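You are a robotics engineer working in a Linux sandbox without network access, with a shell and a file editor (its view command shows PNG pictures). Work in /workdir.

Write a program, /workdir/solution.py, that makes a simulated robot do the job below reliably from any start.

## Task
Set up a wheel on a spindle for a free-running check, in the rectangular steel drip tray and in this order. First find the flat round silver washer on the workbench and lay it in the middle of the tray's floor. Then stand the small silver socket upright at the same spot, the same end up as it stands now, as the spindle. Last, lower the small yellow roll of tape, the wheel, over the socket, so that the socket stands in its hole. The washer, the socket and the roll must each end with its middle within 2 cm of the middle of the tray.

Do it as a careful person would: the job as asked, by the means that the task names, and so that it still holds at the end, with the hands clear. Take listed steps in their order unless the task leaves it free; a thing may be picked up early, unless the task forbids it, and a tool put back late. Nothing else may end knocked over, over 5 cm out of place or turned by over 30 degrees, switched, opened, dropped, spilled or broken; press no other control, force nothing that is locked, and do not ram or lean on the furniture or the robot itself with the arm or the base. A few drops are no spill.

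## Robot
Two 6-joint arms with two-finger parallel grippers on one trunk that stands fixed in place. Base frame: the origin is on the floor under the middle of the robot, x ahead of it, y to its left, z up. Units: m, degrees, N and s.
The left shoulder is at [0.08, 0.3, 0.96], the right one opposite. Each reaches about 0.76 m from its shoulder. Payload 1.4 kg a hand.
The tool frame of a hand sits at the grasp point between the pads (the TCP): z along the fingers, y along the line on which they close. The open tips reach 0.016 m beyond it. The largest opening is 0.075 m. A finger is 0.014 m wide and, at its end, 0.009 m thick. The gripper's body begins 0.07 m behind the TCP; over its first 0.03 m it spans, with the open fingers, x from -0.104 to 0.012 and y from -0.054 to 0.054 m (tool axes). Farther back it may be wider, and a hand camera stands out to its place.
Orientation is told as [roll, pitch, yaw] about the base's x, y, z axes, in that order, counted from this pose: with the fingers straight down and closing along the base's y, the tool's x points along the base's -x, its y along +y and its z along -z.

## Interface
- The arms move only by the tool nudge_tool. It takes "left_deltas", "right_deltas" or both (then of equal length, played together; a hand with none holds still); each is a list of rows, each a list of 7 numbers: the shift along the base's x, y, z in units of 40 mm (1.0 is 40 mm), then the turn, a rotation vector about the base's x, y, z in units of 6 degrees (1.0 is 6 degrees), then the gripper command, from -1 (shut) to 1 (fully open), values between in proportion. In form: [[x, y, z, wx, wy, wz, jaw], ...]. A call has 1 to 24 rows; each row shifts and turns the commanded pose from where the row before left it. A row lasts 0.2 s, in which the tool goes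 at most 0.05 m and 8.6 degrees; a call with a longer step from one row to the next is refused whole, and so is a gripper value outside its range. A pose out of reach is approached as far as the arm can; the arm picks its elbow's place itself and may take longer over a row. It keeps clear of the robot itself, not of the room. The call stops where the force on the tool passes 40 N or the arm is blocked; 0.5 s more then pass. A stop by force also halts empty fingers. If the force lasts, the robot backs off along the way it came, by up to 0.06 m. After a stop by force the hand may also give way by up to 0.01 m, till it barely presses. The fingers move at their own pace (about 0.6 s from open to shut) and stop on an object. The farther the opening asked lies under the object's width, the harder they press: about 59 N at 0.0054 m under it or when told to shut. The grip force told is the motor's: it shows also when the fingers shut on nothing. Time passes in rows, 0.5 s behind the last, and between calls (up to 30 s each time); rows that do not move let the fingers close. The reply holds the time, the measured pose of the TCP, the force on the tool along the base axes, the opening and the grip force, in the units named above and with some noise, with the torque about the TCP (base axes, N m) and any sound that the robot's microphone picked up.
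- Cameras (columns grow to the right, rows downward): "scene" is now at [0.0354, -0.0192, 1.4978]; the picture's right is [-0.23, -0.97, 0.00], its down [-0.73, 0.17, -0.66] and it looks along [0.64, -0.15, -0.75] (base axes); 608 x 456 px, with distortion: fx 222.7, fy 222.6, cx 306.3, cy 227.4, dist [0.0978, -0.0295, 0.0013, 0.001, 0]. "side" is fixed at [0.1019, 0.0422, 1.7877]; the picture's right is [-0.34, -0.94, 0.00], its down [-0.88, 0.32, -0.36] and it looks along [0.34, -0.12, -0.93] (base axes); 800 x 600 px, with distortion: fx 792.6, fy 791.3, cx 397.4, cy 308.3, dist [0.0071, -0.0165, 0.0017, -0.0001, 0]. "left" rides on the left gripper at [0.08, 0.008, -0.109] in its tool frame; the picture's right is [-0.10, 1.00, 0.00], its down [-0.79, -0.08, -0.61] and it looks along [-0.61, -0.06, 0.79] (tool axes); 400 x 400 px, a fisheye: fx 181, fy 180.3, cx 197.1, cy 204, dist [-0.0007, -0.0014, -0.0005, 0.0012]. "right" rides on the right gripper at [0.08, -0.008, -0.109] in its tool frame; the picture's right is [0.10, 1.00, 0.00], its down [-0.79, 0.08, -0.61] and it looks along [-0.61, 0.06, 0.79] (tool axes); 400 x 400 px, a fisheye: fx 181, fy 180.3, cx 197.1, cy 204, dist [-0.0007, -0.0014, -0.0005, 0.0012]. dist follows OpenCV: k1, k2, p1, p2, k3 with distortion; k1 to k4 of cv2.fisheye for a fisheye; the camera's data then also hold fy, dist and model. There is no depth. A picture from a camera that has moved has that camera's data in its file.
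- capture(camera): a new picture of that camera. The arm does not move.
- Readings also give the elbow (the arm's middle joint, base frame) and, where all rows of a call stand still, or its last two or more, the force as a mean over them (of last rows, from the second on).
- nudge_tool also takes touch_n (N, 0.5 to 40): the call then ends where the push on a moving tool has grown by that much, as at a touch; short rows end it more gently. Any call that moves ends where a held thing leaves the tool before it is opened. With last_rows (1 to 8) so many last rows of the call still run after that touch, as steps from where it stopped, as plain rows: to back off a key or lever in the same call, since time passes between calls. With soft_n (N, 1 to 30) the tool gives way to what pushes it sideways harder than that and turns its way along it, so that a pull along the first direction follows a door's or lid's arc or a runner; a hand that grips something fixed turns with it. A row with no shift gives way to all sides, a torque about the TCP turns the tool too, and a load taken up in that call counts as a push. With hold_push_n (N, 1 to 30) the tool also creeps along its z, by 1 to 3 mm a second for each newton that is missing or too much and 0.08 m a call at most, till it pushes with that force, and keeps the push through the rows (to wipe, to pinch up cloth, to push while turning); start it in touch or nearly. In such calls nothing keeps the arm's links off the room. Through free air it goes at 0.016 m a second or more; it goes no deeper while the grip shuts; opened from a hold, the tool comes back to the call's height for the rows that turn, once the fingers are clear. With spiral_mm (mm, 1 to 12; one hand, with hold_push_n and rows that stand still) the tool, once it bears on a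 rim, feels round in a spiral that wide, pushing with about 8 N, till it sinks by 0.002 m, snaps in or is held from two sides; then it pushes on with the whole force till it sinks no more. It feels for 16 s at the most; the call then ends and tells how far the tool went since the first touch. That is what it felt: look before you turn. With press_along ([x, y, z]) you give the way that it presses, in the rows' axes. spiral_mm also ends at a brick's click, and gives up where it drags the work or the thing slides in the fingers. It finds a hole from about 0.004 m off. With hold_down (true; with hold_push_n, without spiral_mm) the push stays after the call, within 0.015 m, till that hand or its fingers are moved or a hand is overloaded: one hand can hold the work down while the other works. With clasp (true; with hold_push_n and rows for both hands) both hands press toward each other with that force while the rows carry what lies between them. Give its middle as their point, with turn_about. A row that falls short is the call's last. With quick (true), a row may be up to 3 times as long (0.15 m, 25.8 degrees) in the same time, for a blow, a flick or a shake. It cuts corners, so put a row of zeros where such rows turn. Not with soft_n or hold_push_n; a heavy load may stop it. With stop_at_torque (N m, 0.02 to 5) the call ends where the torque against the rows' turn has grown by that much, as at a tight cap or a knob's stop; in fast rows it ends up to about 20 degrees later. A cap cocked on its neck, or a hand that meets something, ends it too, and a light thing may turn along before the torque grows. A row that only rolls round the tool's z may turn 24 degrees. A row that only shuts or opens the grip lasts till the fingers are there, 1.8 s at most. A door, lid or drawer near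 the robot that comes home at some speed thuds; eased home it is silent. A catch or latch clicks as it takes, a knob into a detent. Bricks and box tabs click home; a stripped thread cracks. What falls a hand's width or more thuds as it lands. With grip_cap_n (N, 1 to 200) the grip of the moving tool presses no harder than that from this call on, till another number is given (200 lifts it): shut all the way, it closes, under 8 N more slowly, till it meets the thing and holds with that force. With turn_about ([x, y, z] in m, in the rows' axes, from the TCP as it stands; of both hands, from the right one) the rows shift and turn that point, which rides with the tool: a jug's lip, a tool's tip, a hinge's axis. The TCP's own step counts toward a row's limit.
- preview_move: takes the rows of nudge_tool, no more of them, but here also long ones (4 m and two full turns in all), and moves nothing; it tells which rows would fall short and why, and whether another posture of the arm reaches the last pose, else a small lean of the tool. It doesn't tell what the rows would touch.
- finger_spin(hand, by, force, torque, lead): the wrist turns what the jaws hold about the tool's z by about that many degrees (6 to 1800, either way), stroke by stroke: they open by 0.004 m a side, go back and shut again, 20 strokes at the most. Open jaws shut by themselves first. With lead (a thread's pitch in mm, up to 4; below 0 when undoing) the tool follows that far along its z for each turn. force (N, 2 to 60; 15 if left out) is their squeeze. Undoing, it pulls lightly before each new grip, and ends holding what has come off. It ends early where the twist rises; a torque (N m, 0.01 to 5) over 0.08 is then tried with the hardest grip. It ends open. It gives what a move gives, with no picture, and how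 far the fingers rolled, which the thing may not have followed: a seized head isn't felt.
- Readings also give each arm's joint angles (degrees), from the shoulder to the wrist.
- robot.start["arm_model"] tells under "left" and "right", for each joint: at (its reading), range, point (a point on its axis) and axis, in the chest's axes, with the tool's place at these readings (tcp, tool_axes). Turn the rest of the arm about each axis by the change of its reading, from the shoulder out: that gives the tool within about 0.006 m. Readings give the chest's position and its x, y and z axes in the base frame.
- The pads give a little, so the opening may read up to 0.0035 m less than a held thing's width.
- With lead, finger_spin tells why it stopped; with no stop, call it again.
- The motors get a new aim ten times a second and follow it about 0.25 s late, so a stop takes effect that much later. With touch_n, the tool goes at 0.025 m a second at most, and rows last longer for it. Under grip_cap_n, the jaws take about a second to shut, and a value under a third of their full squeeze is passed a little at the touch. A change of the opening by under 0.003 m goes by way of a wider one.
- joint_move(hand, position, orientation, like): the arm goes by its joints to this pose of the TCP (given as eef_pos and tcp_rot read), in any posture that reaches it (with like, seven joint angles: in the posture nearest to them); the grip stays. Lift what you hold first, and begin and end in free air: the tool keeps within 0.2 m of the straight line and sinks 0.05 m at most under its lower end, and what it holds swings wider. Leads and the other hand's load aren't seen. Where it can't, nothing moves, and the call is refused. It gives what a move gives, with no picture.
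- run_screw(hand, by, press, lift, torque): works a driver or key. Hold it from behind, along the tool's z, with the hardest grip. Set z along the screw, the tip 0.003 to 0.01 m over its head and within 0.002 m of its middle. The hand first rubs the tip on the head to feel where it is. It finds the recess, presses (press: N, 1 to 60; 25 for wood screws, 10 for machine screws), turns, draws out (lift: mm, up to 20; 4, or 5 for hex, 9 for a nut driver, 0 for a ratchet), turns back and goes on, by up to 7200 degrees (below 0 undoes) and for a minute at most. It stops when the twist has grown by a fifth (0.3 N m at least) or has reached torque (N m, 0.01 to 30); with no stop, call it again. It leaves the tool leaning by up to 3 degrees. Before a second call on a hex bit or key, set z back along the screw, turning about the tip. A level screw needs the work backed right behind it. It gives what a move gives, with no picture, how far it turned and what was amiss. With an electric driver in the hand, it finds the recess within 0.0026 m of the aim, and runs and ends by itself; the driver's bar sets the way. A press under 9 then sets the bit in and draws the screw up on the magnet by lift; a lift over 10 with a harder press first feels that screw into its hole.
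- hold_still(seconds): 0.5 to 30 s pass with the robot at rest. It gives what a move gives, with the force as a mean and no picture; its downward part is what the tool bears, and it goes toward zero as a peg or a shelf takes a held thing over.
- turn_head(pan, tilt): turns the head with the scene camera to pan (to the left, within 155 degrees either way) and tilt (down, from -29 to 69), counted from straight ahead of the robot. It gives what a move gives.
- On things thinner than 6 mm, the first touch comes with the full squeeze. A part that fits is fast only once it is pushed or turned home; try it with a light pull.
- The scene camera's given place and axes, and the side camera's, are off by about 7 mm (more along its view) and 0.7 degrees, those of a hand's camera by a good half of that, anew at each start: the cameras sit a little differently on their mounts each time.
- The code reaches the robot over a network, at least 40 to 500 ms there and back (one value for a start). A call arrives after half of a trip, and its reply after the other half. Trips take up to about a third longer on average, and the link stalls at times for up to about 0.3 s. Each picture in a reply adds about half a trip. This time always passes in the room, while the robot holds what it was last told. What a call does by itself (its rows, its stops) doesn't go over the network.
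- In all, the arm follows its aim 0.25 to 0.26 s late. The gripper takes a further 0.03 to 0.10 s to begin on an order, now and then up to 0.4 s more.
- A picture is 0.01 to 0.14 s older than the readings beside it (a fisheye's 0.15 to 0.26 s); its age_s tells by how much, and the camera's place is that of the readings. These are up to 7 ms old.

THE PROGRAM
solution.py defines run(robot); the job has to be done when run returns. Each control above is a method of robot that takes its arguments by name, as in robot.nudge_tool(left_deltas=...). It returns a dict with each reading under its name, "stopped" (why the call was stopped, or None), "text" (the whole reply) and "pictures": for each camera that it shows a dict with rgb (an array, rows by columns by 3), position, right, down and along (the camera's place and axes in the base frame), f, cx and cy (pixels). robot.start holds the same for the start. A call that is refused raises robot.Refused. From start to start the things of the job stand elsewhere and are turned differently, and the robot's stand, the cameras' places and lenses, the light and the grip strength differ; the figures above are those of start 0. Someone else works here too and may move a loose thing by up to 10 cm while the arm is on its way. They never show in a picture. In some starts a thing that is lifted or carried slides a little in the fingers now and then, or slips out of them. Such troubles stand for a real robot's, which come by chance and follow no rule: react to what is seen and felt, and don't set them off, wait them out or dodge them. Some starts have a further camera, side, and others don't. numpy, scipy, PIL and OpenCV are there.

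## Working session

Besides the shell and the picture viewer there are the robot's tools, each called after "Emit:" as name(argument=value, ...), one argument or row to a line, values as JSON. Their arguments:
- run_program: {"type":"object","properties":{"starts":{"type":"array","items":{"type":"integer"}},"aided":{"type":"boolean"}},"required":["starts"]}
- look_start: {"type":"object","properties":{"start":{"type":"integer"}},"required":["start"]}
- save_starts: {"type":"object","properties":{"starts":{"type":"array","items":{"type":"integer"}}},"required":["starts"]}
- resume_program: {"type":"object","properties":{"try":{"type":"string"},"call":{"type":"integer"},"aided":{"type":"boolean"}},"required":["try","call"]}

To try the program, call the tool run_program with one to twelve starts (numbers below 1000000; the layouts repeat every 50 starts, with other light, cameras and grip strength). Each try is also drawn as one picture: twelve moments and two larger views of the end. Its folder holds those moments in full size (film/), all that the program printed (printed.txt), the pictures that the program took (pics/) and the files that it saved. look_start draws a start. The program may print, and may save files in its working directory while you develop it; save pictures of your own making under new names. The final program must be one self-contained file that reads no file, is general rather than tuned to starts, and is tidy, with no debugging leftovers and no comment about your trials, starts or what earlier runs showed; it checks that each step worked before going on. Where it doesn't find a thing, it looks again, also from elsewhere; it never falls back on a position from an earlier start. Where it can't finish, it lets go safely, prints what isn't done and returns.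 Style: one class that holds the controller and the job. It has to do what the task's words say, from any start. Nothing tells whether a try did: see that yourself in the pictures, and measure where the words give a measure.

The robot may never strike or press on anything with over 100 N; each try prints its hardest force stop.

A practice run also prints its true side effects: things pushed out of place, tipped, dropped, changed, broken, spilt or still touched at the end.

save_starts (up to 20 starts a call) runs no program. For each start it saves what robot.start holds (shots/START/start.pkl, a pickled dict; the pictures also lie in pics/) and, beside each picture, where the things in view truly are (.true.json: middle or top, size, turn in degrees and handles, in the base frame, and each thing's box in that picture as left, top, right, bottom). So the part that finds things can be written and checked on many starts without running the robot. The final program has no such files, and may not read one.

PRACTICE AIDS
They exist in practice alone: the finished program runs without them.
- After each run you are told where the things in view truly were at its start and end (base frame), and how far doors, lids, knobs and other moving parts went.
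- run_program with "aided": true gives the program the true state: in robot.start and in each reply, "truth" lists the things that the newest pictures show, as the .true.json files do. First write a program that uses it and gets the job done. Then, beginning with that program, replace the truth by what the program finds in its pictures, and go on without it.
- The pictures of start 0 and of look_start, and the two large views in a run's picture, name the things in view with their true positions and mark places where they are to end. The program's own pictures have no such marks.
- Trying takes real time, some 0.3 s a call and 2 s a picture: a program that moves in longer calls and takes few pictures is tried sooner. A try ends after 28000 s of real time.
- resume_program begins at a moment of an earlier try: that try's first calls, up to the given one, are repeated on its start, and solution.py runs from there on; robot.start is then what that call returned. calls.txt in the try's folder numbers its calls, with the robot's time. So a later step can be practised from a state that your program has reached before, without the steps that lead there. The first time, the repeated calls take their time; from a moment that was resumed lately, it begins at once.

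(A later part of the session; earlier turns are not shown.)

View /workdir/v/a.png

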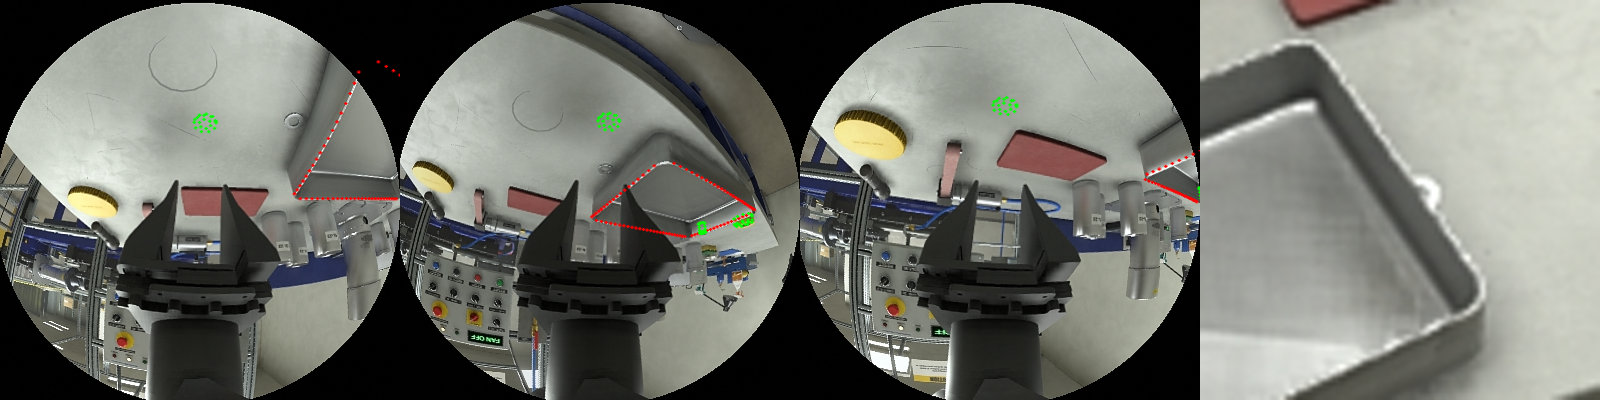

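```bash
cd /workdir && ls && cat mk.sh && wc -l s_*.py dbg.py && cat s_job.py | sed -n 1,330p
```

```text
bl.py
bm.py
bn.pkl
bn.py
can.py
cd0.log
cd0.pkl
cd1.log
cd1.pkl
cd1.py
cd2.py
cd3.py
cd4.py
cdf.pkl
cm.py
dbg.py
ev.py
ev0.pkl
ev1.pkl
ev2.py
ew.py
ew2.py
ex.py
fe.py
fe0.pkl
fe1.pkl
ff.py
fg.pkl
fg.py
fo.py
fp.py
fp0.pkl
fp1.pkl
fq.py
fr.py
fr2.py
fv.py
geo.py
hd.py
hv.py
jm.pkl
jm.py
jm2.py
kin.py
ks.py
le.py
lf.py
lg.sh
lg2.py
lg3.py
lg4.py
lib.py
ln.py
ly.py
mk.sh
mont.py
old
ov.py
p1.py
p2.py
p3.py
p4.py
pics
pj.py
pl.py
rg.py
rm.py
rp.py
rs.py
rt.py
rt2.py
rt_jobs.pkl
runs
s73.py
s_geo.py
s_job.py
s_vis.py
sc.py
sd.pkl
sd.py
sd2.py
sdE.pkl
se.py
se2.py
se_cache.pkl
se_data.pkl
shots
sk.py
sm.py
sol.py
solution.py
start0
summ.py
sv.py
t5.py
t6.py
t7.py
t8.py
t9.py
tf.py
v
x_drop.py
x_lay.py
x_top.py
x_up.py
x_wash.py
zz.py
cat s_geo.py s_vis.py s_job.py > sol.py; cat sol.py dbg.py $@ > solution.py; python3 -c "import solution"
  185 s_geo.py
  684 s_job.py
  403 s_vis.py
   87 dbg.py
 1359 total


# ---------------------------------------------------------------- the controller and the job

class WheelJob:
    """Works in rounds, each of which picks or puts one part. A setback ends its round with a RuntimeError."""

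    ROUNDS = 60
    RELAY_COST = 7.0

    def __init__(self, robot):
        self.robot = robot
        self.readings = robot.start
        self.arms = {hand: self.new_arm(hand) for hand in SHOULDERS}
        self.tray = self.bench = self.room = self.held = None
        self.parts, self.last_seen = {}, {}
        self.ruled_out = {name: [] for name in PARTS}
        self.tried_axes = []
        self.survey_due = True
        self.surveys = 0

    def new_arm(self, hand):
        """What is known of an arm: its camera's mount, the errors of its readings and the play left in its joints."""
        tcp, axes = self.reading(hand)
        view = make_view(self.robot.start["pictures"][hand])
        return SimpleNamespace(lens=(view["position"] - tcp) @ axes, lens_axes=view["axes"] @ axes, lens_support=0.0,
                               bias=np.zeros(3), twist=np.eye(3), corrections=[], slack=np.zeros(6),
                               opening=FULL_OPENING, parked=False)

    def forget_corrections(self, hand):
        arm = self.arms[hand]
        arm.bias, arm.twist, arm.corrections = np.zeros(3), np.eye(3), []

    # ---- moving

    def reading(self, hand):
        turned = Rotation.from_euler("xyz", self.readings[f"{hand}_tcp_rot"], degrees=True)
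        return np.array(self.readings[f"{hand}_eef_pos"]), turned.as_matrix() @ FINGERS_DOWN

    def pose(self, hand):
        tcp, axes = self.reading(hand)
        return tcp + self.arms[hand].bias, axes @ self.arms[hand].twist

    def width(self, hand):
        return self.readings[f"{hand}_grip_width"]

    def play(self, hand, rows, **options):
        """Run rows of shift and turn."""
        arm = self.arms[hand]
        arm.parked = False
        jaw = 2 * arm.opening / FULL_OPENING - 1
        deltas = [[*(row[:3] / 0.04).tolist(), *(np.degrees(row[3:]) / 6).tolist(), jaw] for row in rows]
        for first in range(0, len(deltas), 24):
            self.readings = self.robot.nudge_tool(**{f"{hand}_deltas": deltas[first:first + 24]}, **options)
            if self.readings["stopped"]:
                arm.slack = np.zeros(6)
                if not self.held or self.holding():
                    self.forget_corrections(hand)
                raise RuntimeError(f"the {hand} arm {self.readings['stopped']}")

    def set_opening(self, hand, opening, squeeze=200):
        self.arms[hand].opening = opening
        self.play(hand, [np.zeros(6)], grip_cap_n=squeeze)

    def within_reach(self, hand, target, axes):
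        """The pose, drawn toward the shoulder and leant forward as far as the arm's length and the wrist's bend require."""
        arm, outward = self.arms[hand], unit((target - SHOULDERS[hand]) * [1, 1, 0])
        for _ in range(6):
            angles, stretch = arm_joints(hand, target - arm.bias, axes @ arm.twist.T)
            target = target - max(stretch - LONGEST_STRETCH, 0) * outward
            axes = turn(0.5 * max(angles[3] - JOINT_LIMITS[0], 0) * np.cross(outward, UP)) @ axes
        return target, axes

    def step(self, hand, target, axes):
        """One straight move. Its first row takes up the joints' friction, so that the others take effect in full."""
        arm, (tcp, now) = self.arms[hand], self.reading(hand)
        target, axes = self.within_reach(hand, target, axes)
        change = np.r_[target - arm.bias - tcp, rotvec_of(axes @ arm.twist.T @ now.T)]
        trials = np.vstack([np.zeros(6), change, 1e-4 * np.eye(6)])
        angles = arm_joints(hand, tcp + trials[:, :3], turn(trials[:, 3:]) @ now)[0]
        wanted, jacobian = angles[1] - angles[0], (angles[2:] - angles[0]).T / 1e-4
        take_up = np.tanh(np.abs(wanted) / 0.003) * (np.sign(wanted) * JOINT_FRICTION - arm.slack)
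        lead = np.linalg.lstsq(jacobian, take_up, rcond=1e-3)[0].clip(-0.025, 0.025)
        count = int(max(np.linalg.norm(change[:3]) / 0.03, np.linalg.norm(change[3:]) / 0.12)) + 1
        self.play(hand, [lead, *[change / count] * count, np.zeros(6)])
        made = arm_joints(hand, *self.reading(hand))[0] - angles[0]
        arm.slack = np.clip(arm.slack + take_up + wanted - made, -JOINT_FRICTION, JOINT_FRICTION)

    def move(self, hand, target, axes, within=0.002):
        """Move through free air, and correct until the pose is reached."""
        target, axes = self.within_reach(hand, target, axes)
        pressed = 0.0
        for _ in range(5):
            tcp, now = self.pose(hand)
            if np.linalg.norm((target - tcp) * [1, 1, 0.4]) < within and np.linalg.norm(rotvec_of(axes @ now.T)) < 6 * within:
                return
            self.step(hand, target, axes)
            pressed = hold_up(pressed, target - tcp, self.pose(hand)[0] - tcp)
            if pressed > 0.022:
                self.forget_corrections(hand)
                raise RuntimeError(f"the {hand} hand did not get where it was sent")

    def sink(self, hand, target, axes, beyond):
        """Go down in short steps, to `beyond` under the target at most. Returns whether something holds the hand up."""
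        press, pressed = np.r_[-UP - creep(axes), 0, 0, 0], 0.0
        while True:
            tcp = self.pose(hand)[0]
            height = tcp[2] - target[2]
            if pressed > (0.007 if height < 0.004 else 0.011):
                self.play(hand, [(0.003 - pressed) * press])
                return True
            if height + beyond < 0.001:
                return False
            stride = min(np.clip(height / 2, 0.003, 0.009), max(height + beyond, 0.002))
            if pressed:
                self.play(hand, [stride * press, np.zeros(6)])
            else:
                self.step(hand, target + (height - stride) * UP, axes)
            pressed = hold_up(pressed, -stride * UP, self.pose(hand)[0] - tcp)

    def lift(self, hand, height):
        tcp, axes = self.pose(hand)
        self.step(hand, tcp + height * UP, axes)

    def rise(self, hand):
        """Go straight up until the fingers, and what they hold, are well over the tray's rim."""
        height = BENCH_Z + HOVER + 0.023 - self.pose(hand)[0][2]
        if height > 0.012:
            self.lift(hand, height)

    def park(self, hand):
        """Swing an arm out to the side, clear of the work and of the head's view."""
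        if not self.arms[hand].parked:
            self.rise(hand)
            heading = np.sign(SHOULDERS[hand][1]) * 0.95
            self.step(hand, SHOULDERS[hand] + yaw_matrix(heading) @ [0.33, 0, 0.03], tool_axes(heading, 0.35))
            self.arms[hand].parked = True

    def travel(self, hand, target, axes):
        """Go to a pose high over the work, with the correction that was found in the likest posture."""
        for other in SHOULDERS:
            if other != hand:
                self.park(other)
        self.rise(hand)
        arm, joints = self.arms[hand], arm_joints(hand, target, axes)[0]
        if arm.corrections:
            _, arm.bias, arm.twist = min(arm.corrections, key=lambda correction: swing(correction[0], joints))
        if np.linalg.norm(rotvec_of(axes @ self.pose(hand)[1].T)) > 2:  # the wrist cannot turn by way of the back
            self.step(hand, target, tool_axes(bearing(target - SHOULDERS[hand]), 0.35))
        self.move(hand, target, axes, 0.005)

    # ---- the lie of the land

    def wall_distance(self, points):
        """Level distance to the tray's wall, negative inside."""
        over = np.abs((points - self.tray.centre) @ self.tray.rotation)[..., :2] - TRAY_HALF
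        return np.linalg.norm(np.maximum(over, 0), axis=-1) + np.minimum(over.max(-1), 0)

    def on_ground(self, points):
        return points * [1, 1, 0] + (BENCH_Z + TRAY_FLOOR * (self.wall_distance(points) < 0))[..., None] * UP

    def resting(self, name, points, up):
        """Where a part's middle is when it rests at these points."""
        height = np.full(np.shape(points)[:-1], half_height(name, up))
        if name == "socket" and "washer" in self.parts:
            height += PARTS["washer"].height * (level_distance(points, self.parts["washer"].middle) < PARTS["washer"].radius)
        return self.on_ground(points) + height[..., None] * UP

    def possible(self, name, points):
        """Those of the points where a part may yet be found."""
        walls = self.wall_distance(points)
        on_bench = map_value(distance_to(self.bench), points) < PARTS[name].radius + 0.025
        points = points[(np.abs(walls) > 0.006) & (on_bench | (walls < 0.08))]
        for other, part in self.parts.items():
            if other != name and self.wall_distance(part.middle) > 0:
                points = points[level_distance(points, part.middle) > PARTS[other].radius + 0.006]
        for point in self.ruled_out[name]:
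            points = points[level_distance(points, point) > 0.02]
        return points

    def goal(self, name):
        """Where a part belongs: on the last part stacked in the tray, a little toward the tray's middle."""
        below = [self.parts[other].middle for other in earlier_parts(name) if self.in_place(other)]
        away = (below[-1] - self.tray.centre) * [1, 1, 0] if below else np.zeros(3)
        return self.resting(name, self.tray.centre + away - unit(away) * min(np.linalg.norm(away) / 3, 0.003), UP)

    def in_place(self, name):
        part = self.parts.get(name)
        if part is None or not part.sure or is_lying(part.up):
            return False
        goal = self.goal(name)
        return (level_distance(part.middle, goal) < PARTS[name].leeway and level_distance(part.middle, self.tray.centre) < 0.018
                and part.middle[2] < goal[2] + 0.008)

    # ---- looking with the head

    def survey(self):
        """Find the tray, the bare bench and the missing parts with the scene camera, each time from another head pose."""
        for hand in SHOULDERS:
            self.forget_corrections(hand)
            self.park(hand)
        pan, tilt = HEAD_POSES[self.surveys % len(HEAD_POSES)]
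        self.surveys += 1
        self.robot.turn_head(pan=pan, tilt=tilt)
        view = make_view(self.robot.capture(camera="scene")["pictures"]["scene"])
        fit = search_tray(view)
        if fit.support < 0.7:
            raise RuntimeError("the tray is not to be seen")
        rotation = yaw_matrix(bearing(fit.rotation[:, 0]))
        righted = rotation @ fit.rotation.T
        centre = view["position"] + righted @ (fit.centre - view["position"])
        lift = (BENCH_Z - centre[2]) * UP
        view = dict(view, position=view["position"] + lift, axes=view["axes"] @ righted.T)
        self.move_tray(centre + lift, rotation)
        self.bench = bare_bench(view, self.tray)
        for name in reversed(PARTS):
            if name not in self.parts and not (self.held and self.held.name == name):
                self.guess(name, self.likeliest_place(view, name))
        bodies = [tray_body(self.tray, 0.015)] + [part_body(name, p.middle, p.up, 0.015) for name, p in self.parts.items()]
        self.room = distance_to(clutter(hide(view, bodies), self.bench))
        self.survey_due = False

    def move_tray(self, centre, rotation):
        """Take over the tray's new pose, for the parts in it too."""
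        if self.tray:
            if rotation[:, 0] @ self.tray.rotation[:, 0] < 0:
                rotation = rotation * [-1, -1, 1]
            for part in self.parts.values():
                if self.wall_distance(part.middle) < 0:
                    part.middle = centre + rotation @ self.tray.rotation.T @ (part.middle - self.tray.centre)
        self.tray = SimpleNamespace(centre=centre, rotation=rotation)

    def guess(self, name, point):
        if point is not None:
            self.parts[name] = SimpleNamespace(middle=self.resting(name, point, UP), up=UP, sure=False,
                                               sighted=None, top_hints=np.zeros(3))

    def rule_out(self, name):
        self.ruled_out[name].append(self.parts.pop(name).middle)
        self.tried_axes = []

    def likeliest_place(self, view, name):
        """The place on the bare bench or in the tray that looks most like the part, or None."""
        places = grid(np.arange(0.28, 0.86, 0.003), np.arange(-0.65, 0.65, 0.003), [BENCH_Z])
        places = self.on_ground(self.possible(name, places))
        scores = shade_scores(hide(view, tray_walls(self.tray)), name, places)
        best = best_apart(scores, places, 8, 0.03)
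        bare = [map_value(self.bench, places[i] + ring(PARTS[name].radius + 0.035, 0, 16)).mean() for i in best]
        merits = scores[best] + 0.3 * np.maximum(bare, 0.5 * (self.wall_distance(places[best]) < 0.08))
        if name in self.last_seen:
            merits -= 0.5 * level_distance(places[best], self.last_seen[name])
        return places[best[merits.argmax()]] if merits.max() > 0.8 else None

    def unsearched_place(self, name):
        """A place where no hand has looked for a part yet: near where it was last seen, else behind the tray. Or None."""
        places = self.possible(name, self.tray.centre + grid(np.arange(-0.25, 0.26, 0.05), np.arange(-0.6, 0.61, 0.05), [0]))
        reach = np.min([level_distance(places, shoulder) for shoulder in SHOULDERS.values()], 0)
        walls = self.wall_distance(places)
        places = places[(reach < 0.63) & ((walls < -0.07) | (walls > 0.04) & (map_value(self.room, places) > 0.02))]
        for point in self.ruled_out[name]:
            places = places[level_distance(places, point) > 0.11]
        likeliest = self.last_seen.get(name, self.tray.centre + [0.18, 0, 0])
        return min(places, key=lambda place: level_distance(place, likeliest), default=None)

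    # ---- looking with a hand

    def hand_view(self, hand, view):
        """The picture as taken from the hand's corrected pose, without the hand itself."""
        arm, (tcp, axes) = self.arms[hand], self.pose(hand)
        view = dict(view, position=tcp + axes @ arm.lens, axes=arm.lens_axes @ axes.T)
        return hide(view, hand_bodies(tcp, axes, self.width(hand)))

    def look(self, hand, touching=False):
        """Take a picture with a hand. The fingers in it place the camera; the tray, and a touch of the ground, place the hand."""
        arm = self.arms[hand]
        picture = make_view(self.robot.capture(camera=hand)["pictures"][hand])
        if arm.lens_support < 0.75 and not self.held:
            fit = fit_fingers(dict(picture, position=arm.lens, axes=arm.lens_axes), self.width(hand))
            if fit.support > max(arm.lens_support, 0.45):
                arm.lens, arm.lens_support = arm.lens - fit.centre, fit.support
        tray_seen = self.correct_by_tray(hand, hide(self.hand_view(hand, picture), self.held_bodies()))
        if touching:
            self.correct_by_touch(hand)
        height_doubt = 0.0004 if touching else 0.001 if tray_seen else 0.007
        return dict(self.hand_view(hand, picture), hand=hand, tray_seen=tray_seen, doubt=height_doubt)

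    def correct_by_tray(self, hand, view):
        """Returns whether the view shows the tray. A fit that lies far too low has taken the floor for the rim."""
        arm, (tcp, axes) = self.arms[hand], self.pose(hand)
        if view["position"][2] < BENCH_Z + TRAY_HEIGHT + 0.025:
            return False
        joints = arm_joints(hand, *self.reading(hand))[0]
        swung = swing(arm.corrections[-1][0], joints) if arm.corrections else np.inf
        spread = np.minimum(np.array([0.002] * 3 + [0.008] * 3) * (1 + 5 * swung), [0.012, 0.012, 0.008] + [0.06] * 3)
        fit = track_tray(view, self.tray, tcp, spread)
        if fit.support < 0.65 or fit.shown < 0.3 or fit.change[2] < -0.02:
            return False
        righted = self.tray.rotation @ fit.rotation.T
        arm.bias = arm.bias + self.tray.centre + righted @ (tcp - fit.centre) - tcp
        arm.twist = self.reading(hand)[1].T @ righted @ axes
        arm.corrections.append((joints, arm.bias, arm.twist))
        return True

    def correct_by_touch(self, hand):
        tcp, axes = self.pose(hand)
        height = (FINGER_END @ axes[2]).min() + tcp[2] - self.on_ground(tcp)[2]
        if abs(height) > 0.012:
            self.survey_due = True
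            raise RuntimeError(f"the {hand} hand met something on its way down")
        self.arms[hand].bias = self.arms[hand].bias - height * UP

    def level(self, hand):
        """Learn how the hand truly lies from a look at the whole tray."""
        toward = self.tray.centre - SHOULDERS[hand]
        heading, reach = bearing(toward), min(np.hypot(*toward[:2]) - 0.03, 0.48)
        for swivel in (0, 0.4, -0.4):
            self.travel(hand, SHOULDERS[hand] + yaw_matrix(heading) @ [reach, 0, 0.01], tool_axes(heading + swivel, 0.42))
            if self.look(hand)["tray_seen"]:
                return
        self.survey_due = True
        raise RuntimeError("the tray is not where it was")

    def wall_hides(self, view, name, middle):
        line = np.linspace(view["position"], middle - PARTS[name].height / 4 * UP, 80)
        return ((np.abs(self.wall_distance(line)) < 0.005) & (line[:, 2] < BENCH_Z + TRAY_HEIGHT)).any()

    def without_others(self, view, name):
        """The view without what is held, what stands before the part, and a silver part that might be mistaken for it."""
        eye, middle = view["position"], self.parts[name].middle
        bodies = self.held_bodies()
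```

```bash
cd /workdir && sed -n 330,690p s_job.py
```

```text
        bodies = self.held_bodies()
        for other, part in self.parts.items():
            in_front = level_distance(part.middle, eye) < level_distance(middle, eye) - 0.02
            if in_front or {name, other} == {"washer", "socket"} and not self.in_place("socket"):
                bodies.append(part_body(other, part.middle, part.up, 0.003))
        return hide(view, bodies)

    def find(self, view, name, points, attitudes):
        """The best fit of a part that rests at one of these points. The first attitude is the likeliest."""
        scales = np.array([1.0] if view["tray_seen"] else [0.84, 0.92, 1, 1.08, 1.16])[:, None, None]

        def fit_for(ups):
            middles = view["position"] + scales * (self.resting(name, points, ups[0]) - view["position"])
            return fit_part(view, name, middles.reshape(-1, 3), ups)

        return likeliest_fit(map(fit_for, attitudes))

    def locate(self, view, name, fit, planes):
        """Put a part where a fit shows it. It rests on the ground, so what its height is off by is the hand's error."""
        part, arm, axis = self.parts[name], self.arms[view["hand"]], fit.rotation[:, 2]
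        part.up = UP
        if is_lying(axis):
            part.top_hints = socket_top(view, fit) + part.top_hints * (level_distance(fit.centre, part.middle) < 0.03)
            part.up = unit(axis * [1, 1, 0]) * np.copysign(1, axis @ part.top_hints)
        rest = self.resting(name, fit.centre, part.up)
        middle = on_ray(view, fit, planes + [(UP, rest, view["doubt"])])
        error = (middle - rest) * UP
        arm.bias, part.middle, part.sighted = arm.bias - error, middle - error, part.sighted - error
        self.last_seen[name] = part.middle

    def sight(self, view, name, within):
        """Look for a part within that distance of where it is expected, and then farther off. Returns whether it is seen."""
        part, view = self.parts[name], self.without_others(view, name)
        near, attitudes = disc(part.middle, within), [UPRIGHT, LEANING, LYING] if name == "socket" else [UPRIGHT]
        fit = self.find(view, name, near, attitudes)
        if fit.quality < 0.38:
            wider = self.find(view, name, np.vstack([near, self.possible(name, disc(part.middle, 0.13, 0.002))]), attitudes)
            fit = wider if wider.quality > max(fit.quality + 0.12, 0.34) else fit
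        if fit.quality < (0.2 if within < 0.02 else 0.3):
            return False
        part.sighted, part.sure = np.array([view["position"], fit.centre]), True
        self.locate(view, name, fit, [])
        return True

    def follow(self, view, name):
        """Measure a part from nearer by, with the earlier looks to tell how far off it is. Returns whether it is still there."""
        part, view = self.parts[name], self.without_others(view, name)
        if self.wall_hides(view, name, part.middle):
            return True
        sight_axes = frame(unit(view["position"] - part.middle), UP).T
        windows = [grid(across, across, range(-18, 19, 6)) / 1000 for across in (range(-4, 5), range(-11, 12))]
        fit = likeliest_fit(fit_part(view, name, part.middle + shifts @ sight_axes, [part.up]) for shifts in windows)
        if fit.quality < 0.22:
            return False
        eye, seen = part.sighted
        self.locate(view, name, fit, [(frame(unit(eye - seen), UP)[:, 0], seen, 0.002),
                                      (frame(UP, eye - seen)[:, 0], part.middle, 0.0025)])
        return True

    def confirm(self, view, name):
        """Make sure that a stacked part is still in place. If it seems not to have moved, this look only refines the last."""
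        part = self.parts[name]
        before = part.middle
        if self.sight(view, name, 0.015) and level_distance(part.middle, before) < 0.006:
            part.middle = (part.middle + before) / 2
        if not self.in_place(name):
            raise RuntimeError(f"the {name} has left its place")

    def held_pose(self):
        tcp, axes = self.pose(self.held.hand)
        return tcp + axes @ self.held.offset, axes @ self.held.up

    def held_bodies(self):
        return [part_body(self.held.name, *self.held_pose(), 0.003)] if self.held else []

    def holding(self):
        return self.width(self.held.hand) > self.arms[self.held.hand].opening + 0.003

    def check_hold(self, view):
        """Make sure that the part is still in the fingers. The roll has to pass over the socket, so see how it sits there."""
        held, (tcp, axes) = self.held, self.pose(self.held.hand)
        if not self.holding():
            raise RuntimeError(f"the {held.name} is not in the fingers")
        gripped = tcp + axes @ held.gripped
        if held.name == "tape" and not self.wall_hides(view, held.name, gripped):
            slides = np.arange(-0.018, 0.0181, 0.002)
            fit = fit_part(view, held.name, gripped + grid(slides, [0], slides) @ axes.T, [axes @ held.up])
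            if fit.quality > 0.42:
                ray = unit(fit.centre - view["position"])
                doubt = 0.002 + np.linalg.norm(np.cross(fit.centre - gripped, ray))
                held.offset = (on_ray(view, fit, [(ray, gripped, doubt)]) - tcp) @ axes * [1, 0, 1]

    # ---- planning

    def pose_costs(self, hand, name, middles, swivels, width):
        """The cost of holding a part at each of these middles, for each lean and each swivel off the line from the shoulder.

        It grows near obstacles, near the end of the arm's reach and near what has been tried in vain.
        """
        axes = tool_axes(bearing(middles - SHOULDERS[hand])[:, None, None] + swivels + 0 * LEANS[:, None], LEANS[:, None])
        tcp = grip_position(name, middles[:, None, None], axes)
        balls = hand_balls(width + PARTS[name].spare)
        points = tcp[..., None, :] + balls[:, :3] @ np.swapaxes(axes, -1, -2)
        heights = points[..., 2] - BENCH_Z
        walls = self.wall_distance(points) * np.sign(self.wall_distance(middles))[:, None, None, None]
        walls[..., :-len(CAMERA_BALLS)] = np.maximum(walls[..., :-len(CAMERA_BALLS)], 0)  # only the camera can hang over a wall
        gaps = np.hypot(walls, np.maximum(heights - TRAY_HEIGHT, 0))
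        gaps[..., -1] = np.minimum(gaps[..., -1], heights[..., -1] + 0.008)
        for other, part in self.parts.items():
            if other not in (name, "washer"):
                beside = np.maximum(level_distance(points, part.middle) - PARTS[other].radius, 0)
                gaps = np.minimum(gaps, np.hypot(beside, np.maximum(heights - PARTS[other].height, 0)))
        gap = (gaps - balls[:, 3]).min(-1)
        room = (np.hypot(map_value(self.room, points), np.maximum(heights - CLUTTER_HEIGHT, 0)) - balls[:, 3]).min(-1)
        angles, stretch = arm_joints(hand, tcp + 0.03 * UP - self.arms[hand].bias, axes @ self.arms[hand].twist.T)
        costs = ((np.maximum(0.025 - gap, 0) / 0.007) ** 2 + (np.clip(0.04 - room, 0, 0.05) / 0.025) ** 2
                 + (np.maximum(stretch - 0.457, 0) / 0.02) ** 2 + (np.maximum(stretch - LONGEST_STRETCH, 0) / 0.002) ** 2
                 + (swivels / 0.7) ** 2 + ((LEANS[:, None] - 0.38) / 0.35) ** 2
                 + sum(3 * ((axes * tried).sum((-2, -1)) > 2.95) for tried in self.tried_axes))
        costs[(gap < 0.002) | (stretch > LONGEST_STRETCH + 0.02) | (np.abs(angles[..., 3:]) > JOINT_LIMITS).any(-1)] = np.inf
        return costs

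    def grips(self, name):
        """The ways to take a part, each with its cost and the part's `up` in the tool frame."""
        if self.held:
            yield SimpleNamespace(cost=0.0, hand=self.held.hand, axes=None, up=self.held.up)
            return
        part = self.parts[name]
        for hand, shoulder in SHOULDERS.items():
            outward = bearing(part.middle - shoulder)
            square_to_part = bearing(ring(1, 0, 4, -45, 315) @ yaw_matrix(outward - bearing(part.up)))
            for swivels in square_to_part[:, None] if is_lying(part.up) else [SWIVELS]:
                width = span(name, part.up @ yaw_matrix(outward + swivels[0]))
                for lean, costs in zip(LEANS, self.pose_costs(hand, name, part.middle[None], swivels, width)[0]):
                    axes = tool_axes(outward + swivels[costs.argmin()], lean)
                    yield SimpleNamespace(cost=costs.min(), hand=hand, axes=axes, up=part.up @ axes)

    def free_places(self, name):
        """Places on the bare bench where a part may be set down for a while."""
        places = grid(np.arange(0.3, 0.7, 0.03), np.arange(-0.45, 0.45, 0.03), [BENCH_Z])
        places = places[map_value(distance_to(~self.bench), places) > PARTS[name].radius + 0.02]
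        for other, part in self.parts.items():
            if other != name:
                places = places[level_distance(places, part.middle) > 0.08]
        return self.resting(name, places, UP)

    def route(self, name, into_tray):
        """How to take a part and where to put it.

        It goes straight into the tray if that is easy, else to a place from which either hand can take it on.
        A lying socket is stood up by leaning the hand, after it has been laid in a direction that allows for that.
        """
        grips = [grip for grip in self.grips(name) if np.isfinite(grip.cost)]
        goal, best = self.goal(name)[None], SimpleNamespace(cost=np.inf)
        for stops in (goal, np.vstack([goal, self.free_places(name)])):
            costs = {hand: self.pose_costs(hand, name, stops, SWIVELS, 2 * PARTS[name].radius) for hand in SHOULDERS}
            by_lean = np.array([each.min(-1) for each in costs.values()])
            onward = np.minimum((by_lean + by_lean[:, :1]).min((0, 2)), 100) + self.RELAY_COST
            onward[0] = 0 if into_tray else np.inf
            for grip in grips:
                ups = tool_axes(0 * LEANS, LEANS) @ grip.up
                tilts = np.arccos(np.clip(ups[:, 2], -1, 1))
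                standing = np.where(tilts < min(4 * PARTS[name].slant, 0.5), (tilts / PARTS[name].slant) ** 2, np.inf)
                after = (standing + onward[:, None])[..., None] + 0 * SWIVELS
                for lean in np.flatnonzero(np.abs(ups[:, 2]) < 0.04):
                    pointing = bearing(yaw_matrix(SWIVELS) @ ups[lean])
                    next_swivels = np.abs(pointing[:, None] - SWIVELS).argmin(1)
                    after[1:, lean] = costs[grip.hand][1:, 0, next_swivels] + (pointing / 0.7) ** 2 + 6 * self.RELAY_COST
                total = grip.cost + costs[grip.hand] + after
                if total.min() < best.cost:
                    stop, lean, swivel = np.unravel_index(total.argmin(), total.shape)
                    heading = bearing(stops[stop] - SHOULDERS[grip.hand]) + SWIVELS[swivel]
                    best = SimpleNamespace(cost=total.min(), hand=grip.hand, pick_axes=grip.axes, into_tray=stop == 0,
                                           place=stops[stop], put_axes=tool_axes(heading, LEANS[lean]))
            if best.cost < self.RELAY_COST:
                break
        if np.isinf(best.cost):
            if not self.held:
                self.rule_out(name)
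            raise RuntimeError(f"there is no way to move the {name} from where it seems to be")
        return best

    # ---- picking and putting

    def pick(self, name, route):
        hand, axes, part = route.hand, route.pick_axes, self.parts[name]
        planned = SimpleNamespace(**vars(part))

        def over(height):
            return grip_position(name, part.middle, axes) + height * UP

        def measure(touching=False):
            if not self.follow(self.look(hand, touching), name):
                raise RuntimeError(f"the {name} is no longer where it was")

        width = span(name, part.up @ axes)
        self.set_opening(hand, width + PARTS[name].spare)
        self.travel(hand, over(HOVER), axes)
        view = self.look(hand)
        if name != "tape" and "tape" in self.parts and level_distance(self.parts["tape"].middle, part.middle) < 0.12:
            self.sight(view, "tape", 0.04)
        if not self.sight(view, name, 0.04):
            self.tried_axes.append(axes)
            if not part.sure:
                self.rule_out(name)
            part.sure, part.up = False, UP
            raise RuntimeError(f"the {name} is not where it was expected")
        if level_distance(part.middle, planned.middle) > 0.018 or part.up @ planned.up < 0.98 or self.in_place(name) and not planned.sure:
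            return
        self.tried_axes.append(axes)
        clear = half_height(name, part.up) - PARTS[name].grip + 0.012
        to_ground = name == "washer" or is_lying(part.up)
        self.move(hand, over(clear + 0.005), axes, 0.003)
        measure()
        for _ in range(4):
            self.move(hand, over(clear), axes)
            touching = self.sink(hand, over(0), axes, 0.012 * to_ground) and to_ground
            measure(touching)
            across, along, height = np.abs((over(0) - self.pose(hand)[0]) @ frame(UP, axes[:, 1]))
            if across < 0.005 and along < PARTS[name].aim and (touching if to_ground else height < 0.005):
                break
            self.lift(hand, clear)
        else:
            raise RuntimeError(f"the fingers did not come down around the {name}")
        tcp, now = self.pose(hand)
        offset = (self.parts.pop(name).middle - tcp) @ now * [1, 0, 1]
        self.held = SimpleNamespace(name=name, hand=hand, gripped=offset, offset=offset, up=seated(part.up @ now),
                                    top_sureness=part.top_hints @ part.up if is_lying(part.up) else 3.0)
        self.set_opening(hand, width - 0.011, PARTS[name].squeeze)
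        if abs(self.width(hand) + 0.001 - width) > 0.003:
            self.release()
            raise RuntimeError(f"the fingers missed the {name}")
        self.tried_axes, self.ruled_out[name] = [], []
        self.rise(hand)
        self.check_hold(self.look(hand))

    def put(self, route):
        name, hand, axes, place = self.held.name, route.hand, route.put_axes, route.place
        below = earlier_parts(name) if route.into_tray else []

        def over(height):
            return self.resting(name, place, axes @ self.held.up) + height * UP - axes @ self.held.offset

        self.tried_axes.append(axes)
        self.travel(hand, over(HOVER), axes)
        view = self.look(hand)
        self.check_hold(view)
        if route.into_tray:
            if not view["tray_seen"]:
                self.forget_corrections(hand)
                raise RuntimeError("the tray is not where it was")
            if below:
                self.confirm(view, below[-1])
            place = self.goal(name)
        clear = PARTS["socket"].height + 0.02 if "socket" in below else min(PARTS[name].height + 0.012, 0.026)
        self.move(hand, over(clear), axes, 0.003)
        self.check_hold(self.look(hand))
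        self.move(hand, over(clear), axes)
        if name == "washer":
            self.sink(hand, over(0.001), axes, 0)
        elif not self.sink(hand, over(0) - 0.004 * creep(axes), axes, 0.014):
            raise RuntimeError(f"the {name} did not meet the ground")
        miss = self.held_pose()[0] - self.resting(name, place, axes @ self.held.up)
        if miss[2] > 0.024:
            raise RuntimeError(f"the {name} came down on something else")
        if route.into_tray and np.hypot(*miss[:2]) > 0.007:
            raise RuntimeError(f"the {name} came down off its place")
        self.tried_axes = []
        view = self.release()
        if "socket" in below:
            socket = self.parts["socket"]
            socket.sure = self.find(view, "socket", disc(socket.middle, 0.01), [UPRIGHT]).quality > 0.15

    def release(self):
        """Open the fingers, lift them and see where the part is. Returns that view."""
        name, hand, width = self.held.name, self.held.hand, span(self.held.name, self.held.up)
        middle, up = self.held_pose()
        self.guess(name, middle)
        self.parts[name].top_hints = up * self.held.top_sureness * self.holding()
        self.held = None
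        self.set_opening(hand, width + PARTS[name].spare)
        self.rise(hand)
        view = self.look(hand)
        self.sight(view, name, 0.015)
        return view

    # ---- the job

    def next_part(self):
        """The part to move now, and whether it is due in the tray. Later parts that are in the way go first."""
        due = next(name for name in PARTS if not self.in_place(name))
        in_the_way = [name for name in PARTS if due in earlier_parts(name) and name in self.parts
                      and level_distance(self.parts[name].middle, self.tray.centre) < PARTS[name].radius + 0.04]
        name = self.held.name if self.held else in_the_way[-1] if in_the_way else due
        return name, name == due and not in_the_way

    def work(self):
        """One round."""
        if self.held and not self.holding():
            name = self.held.name
            self.release()
            self.parts[name].sure = False
        if self.survey_due:
            return self.survey()
        name, into_tray = self.next_part()
        if name in self.parts and len(self.tried_axes) > 5:
            self.rule_out(name)
        if not self.held and name not in self.parts:
            self.survey()
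            if name not in self.parts:
                self.guess(name, self.unsearched_place(name))
            if name not in self.parts:
                self.ruled_out[name].clear()
                raise RuntimeError(f"the {name} is not to be seen")
        route = self.route(name, into_tray)
        if not self.arms[route.hand].corrections:
            self.level(route.hand)
        elif self.held:
            self.put(route)
        else:
            self.pick(name, route)

    def put_aside(self):
        if self.held and self.holding():
            self.put(self.route(self.held.name, False))

    def let_go(self):
        """Lower what is still held until it rests on something, and open the fingers."""
        if self.held:
            tcp, axes = self.pose(self.held.hand)
            self.sink(self.held.hand, self.on_ground(tcp) + 0.02 * UP, axes, 0.014)
            self.release()

    def attempt(self, action, *arguments):
        try:
            action(*arguments)
        except (RuntimeError, self.robot.Refused) as setback:
            print(f"Setback: {setback}.")
            self.readings = self.robot.hold_still(seconds=1)

    def run(self):
        for _ in range(self.ROUNDS):
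            if all(map(self.in_place, PARTS)):
                break
            self.attempt(self.work)
        self.attempt(self.put_aside)
        self.attempt(self.let_go)
        for hand in SHOULDERS:
            self.attempt(self.park, hand)
        left = [name for name in PARTS if not self.in_place(name)]
        print(f"Not done. Not in place: {', '.join(left)}." if left else "The wheel is on its spindle.")


def run(robot):
    WheelJob(robot).run()
```

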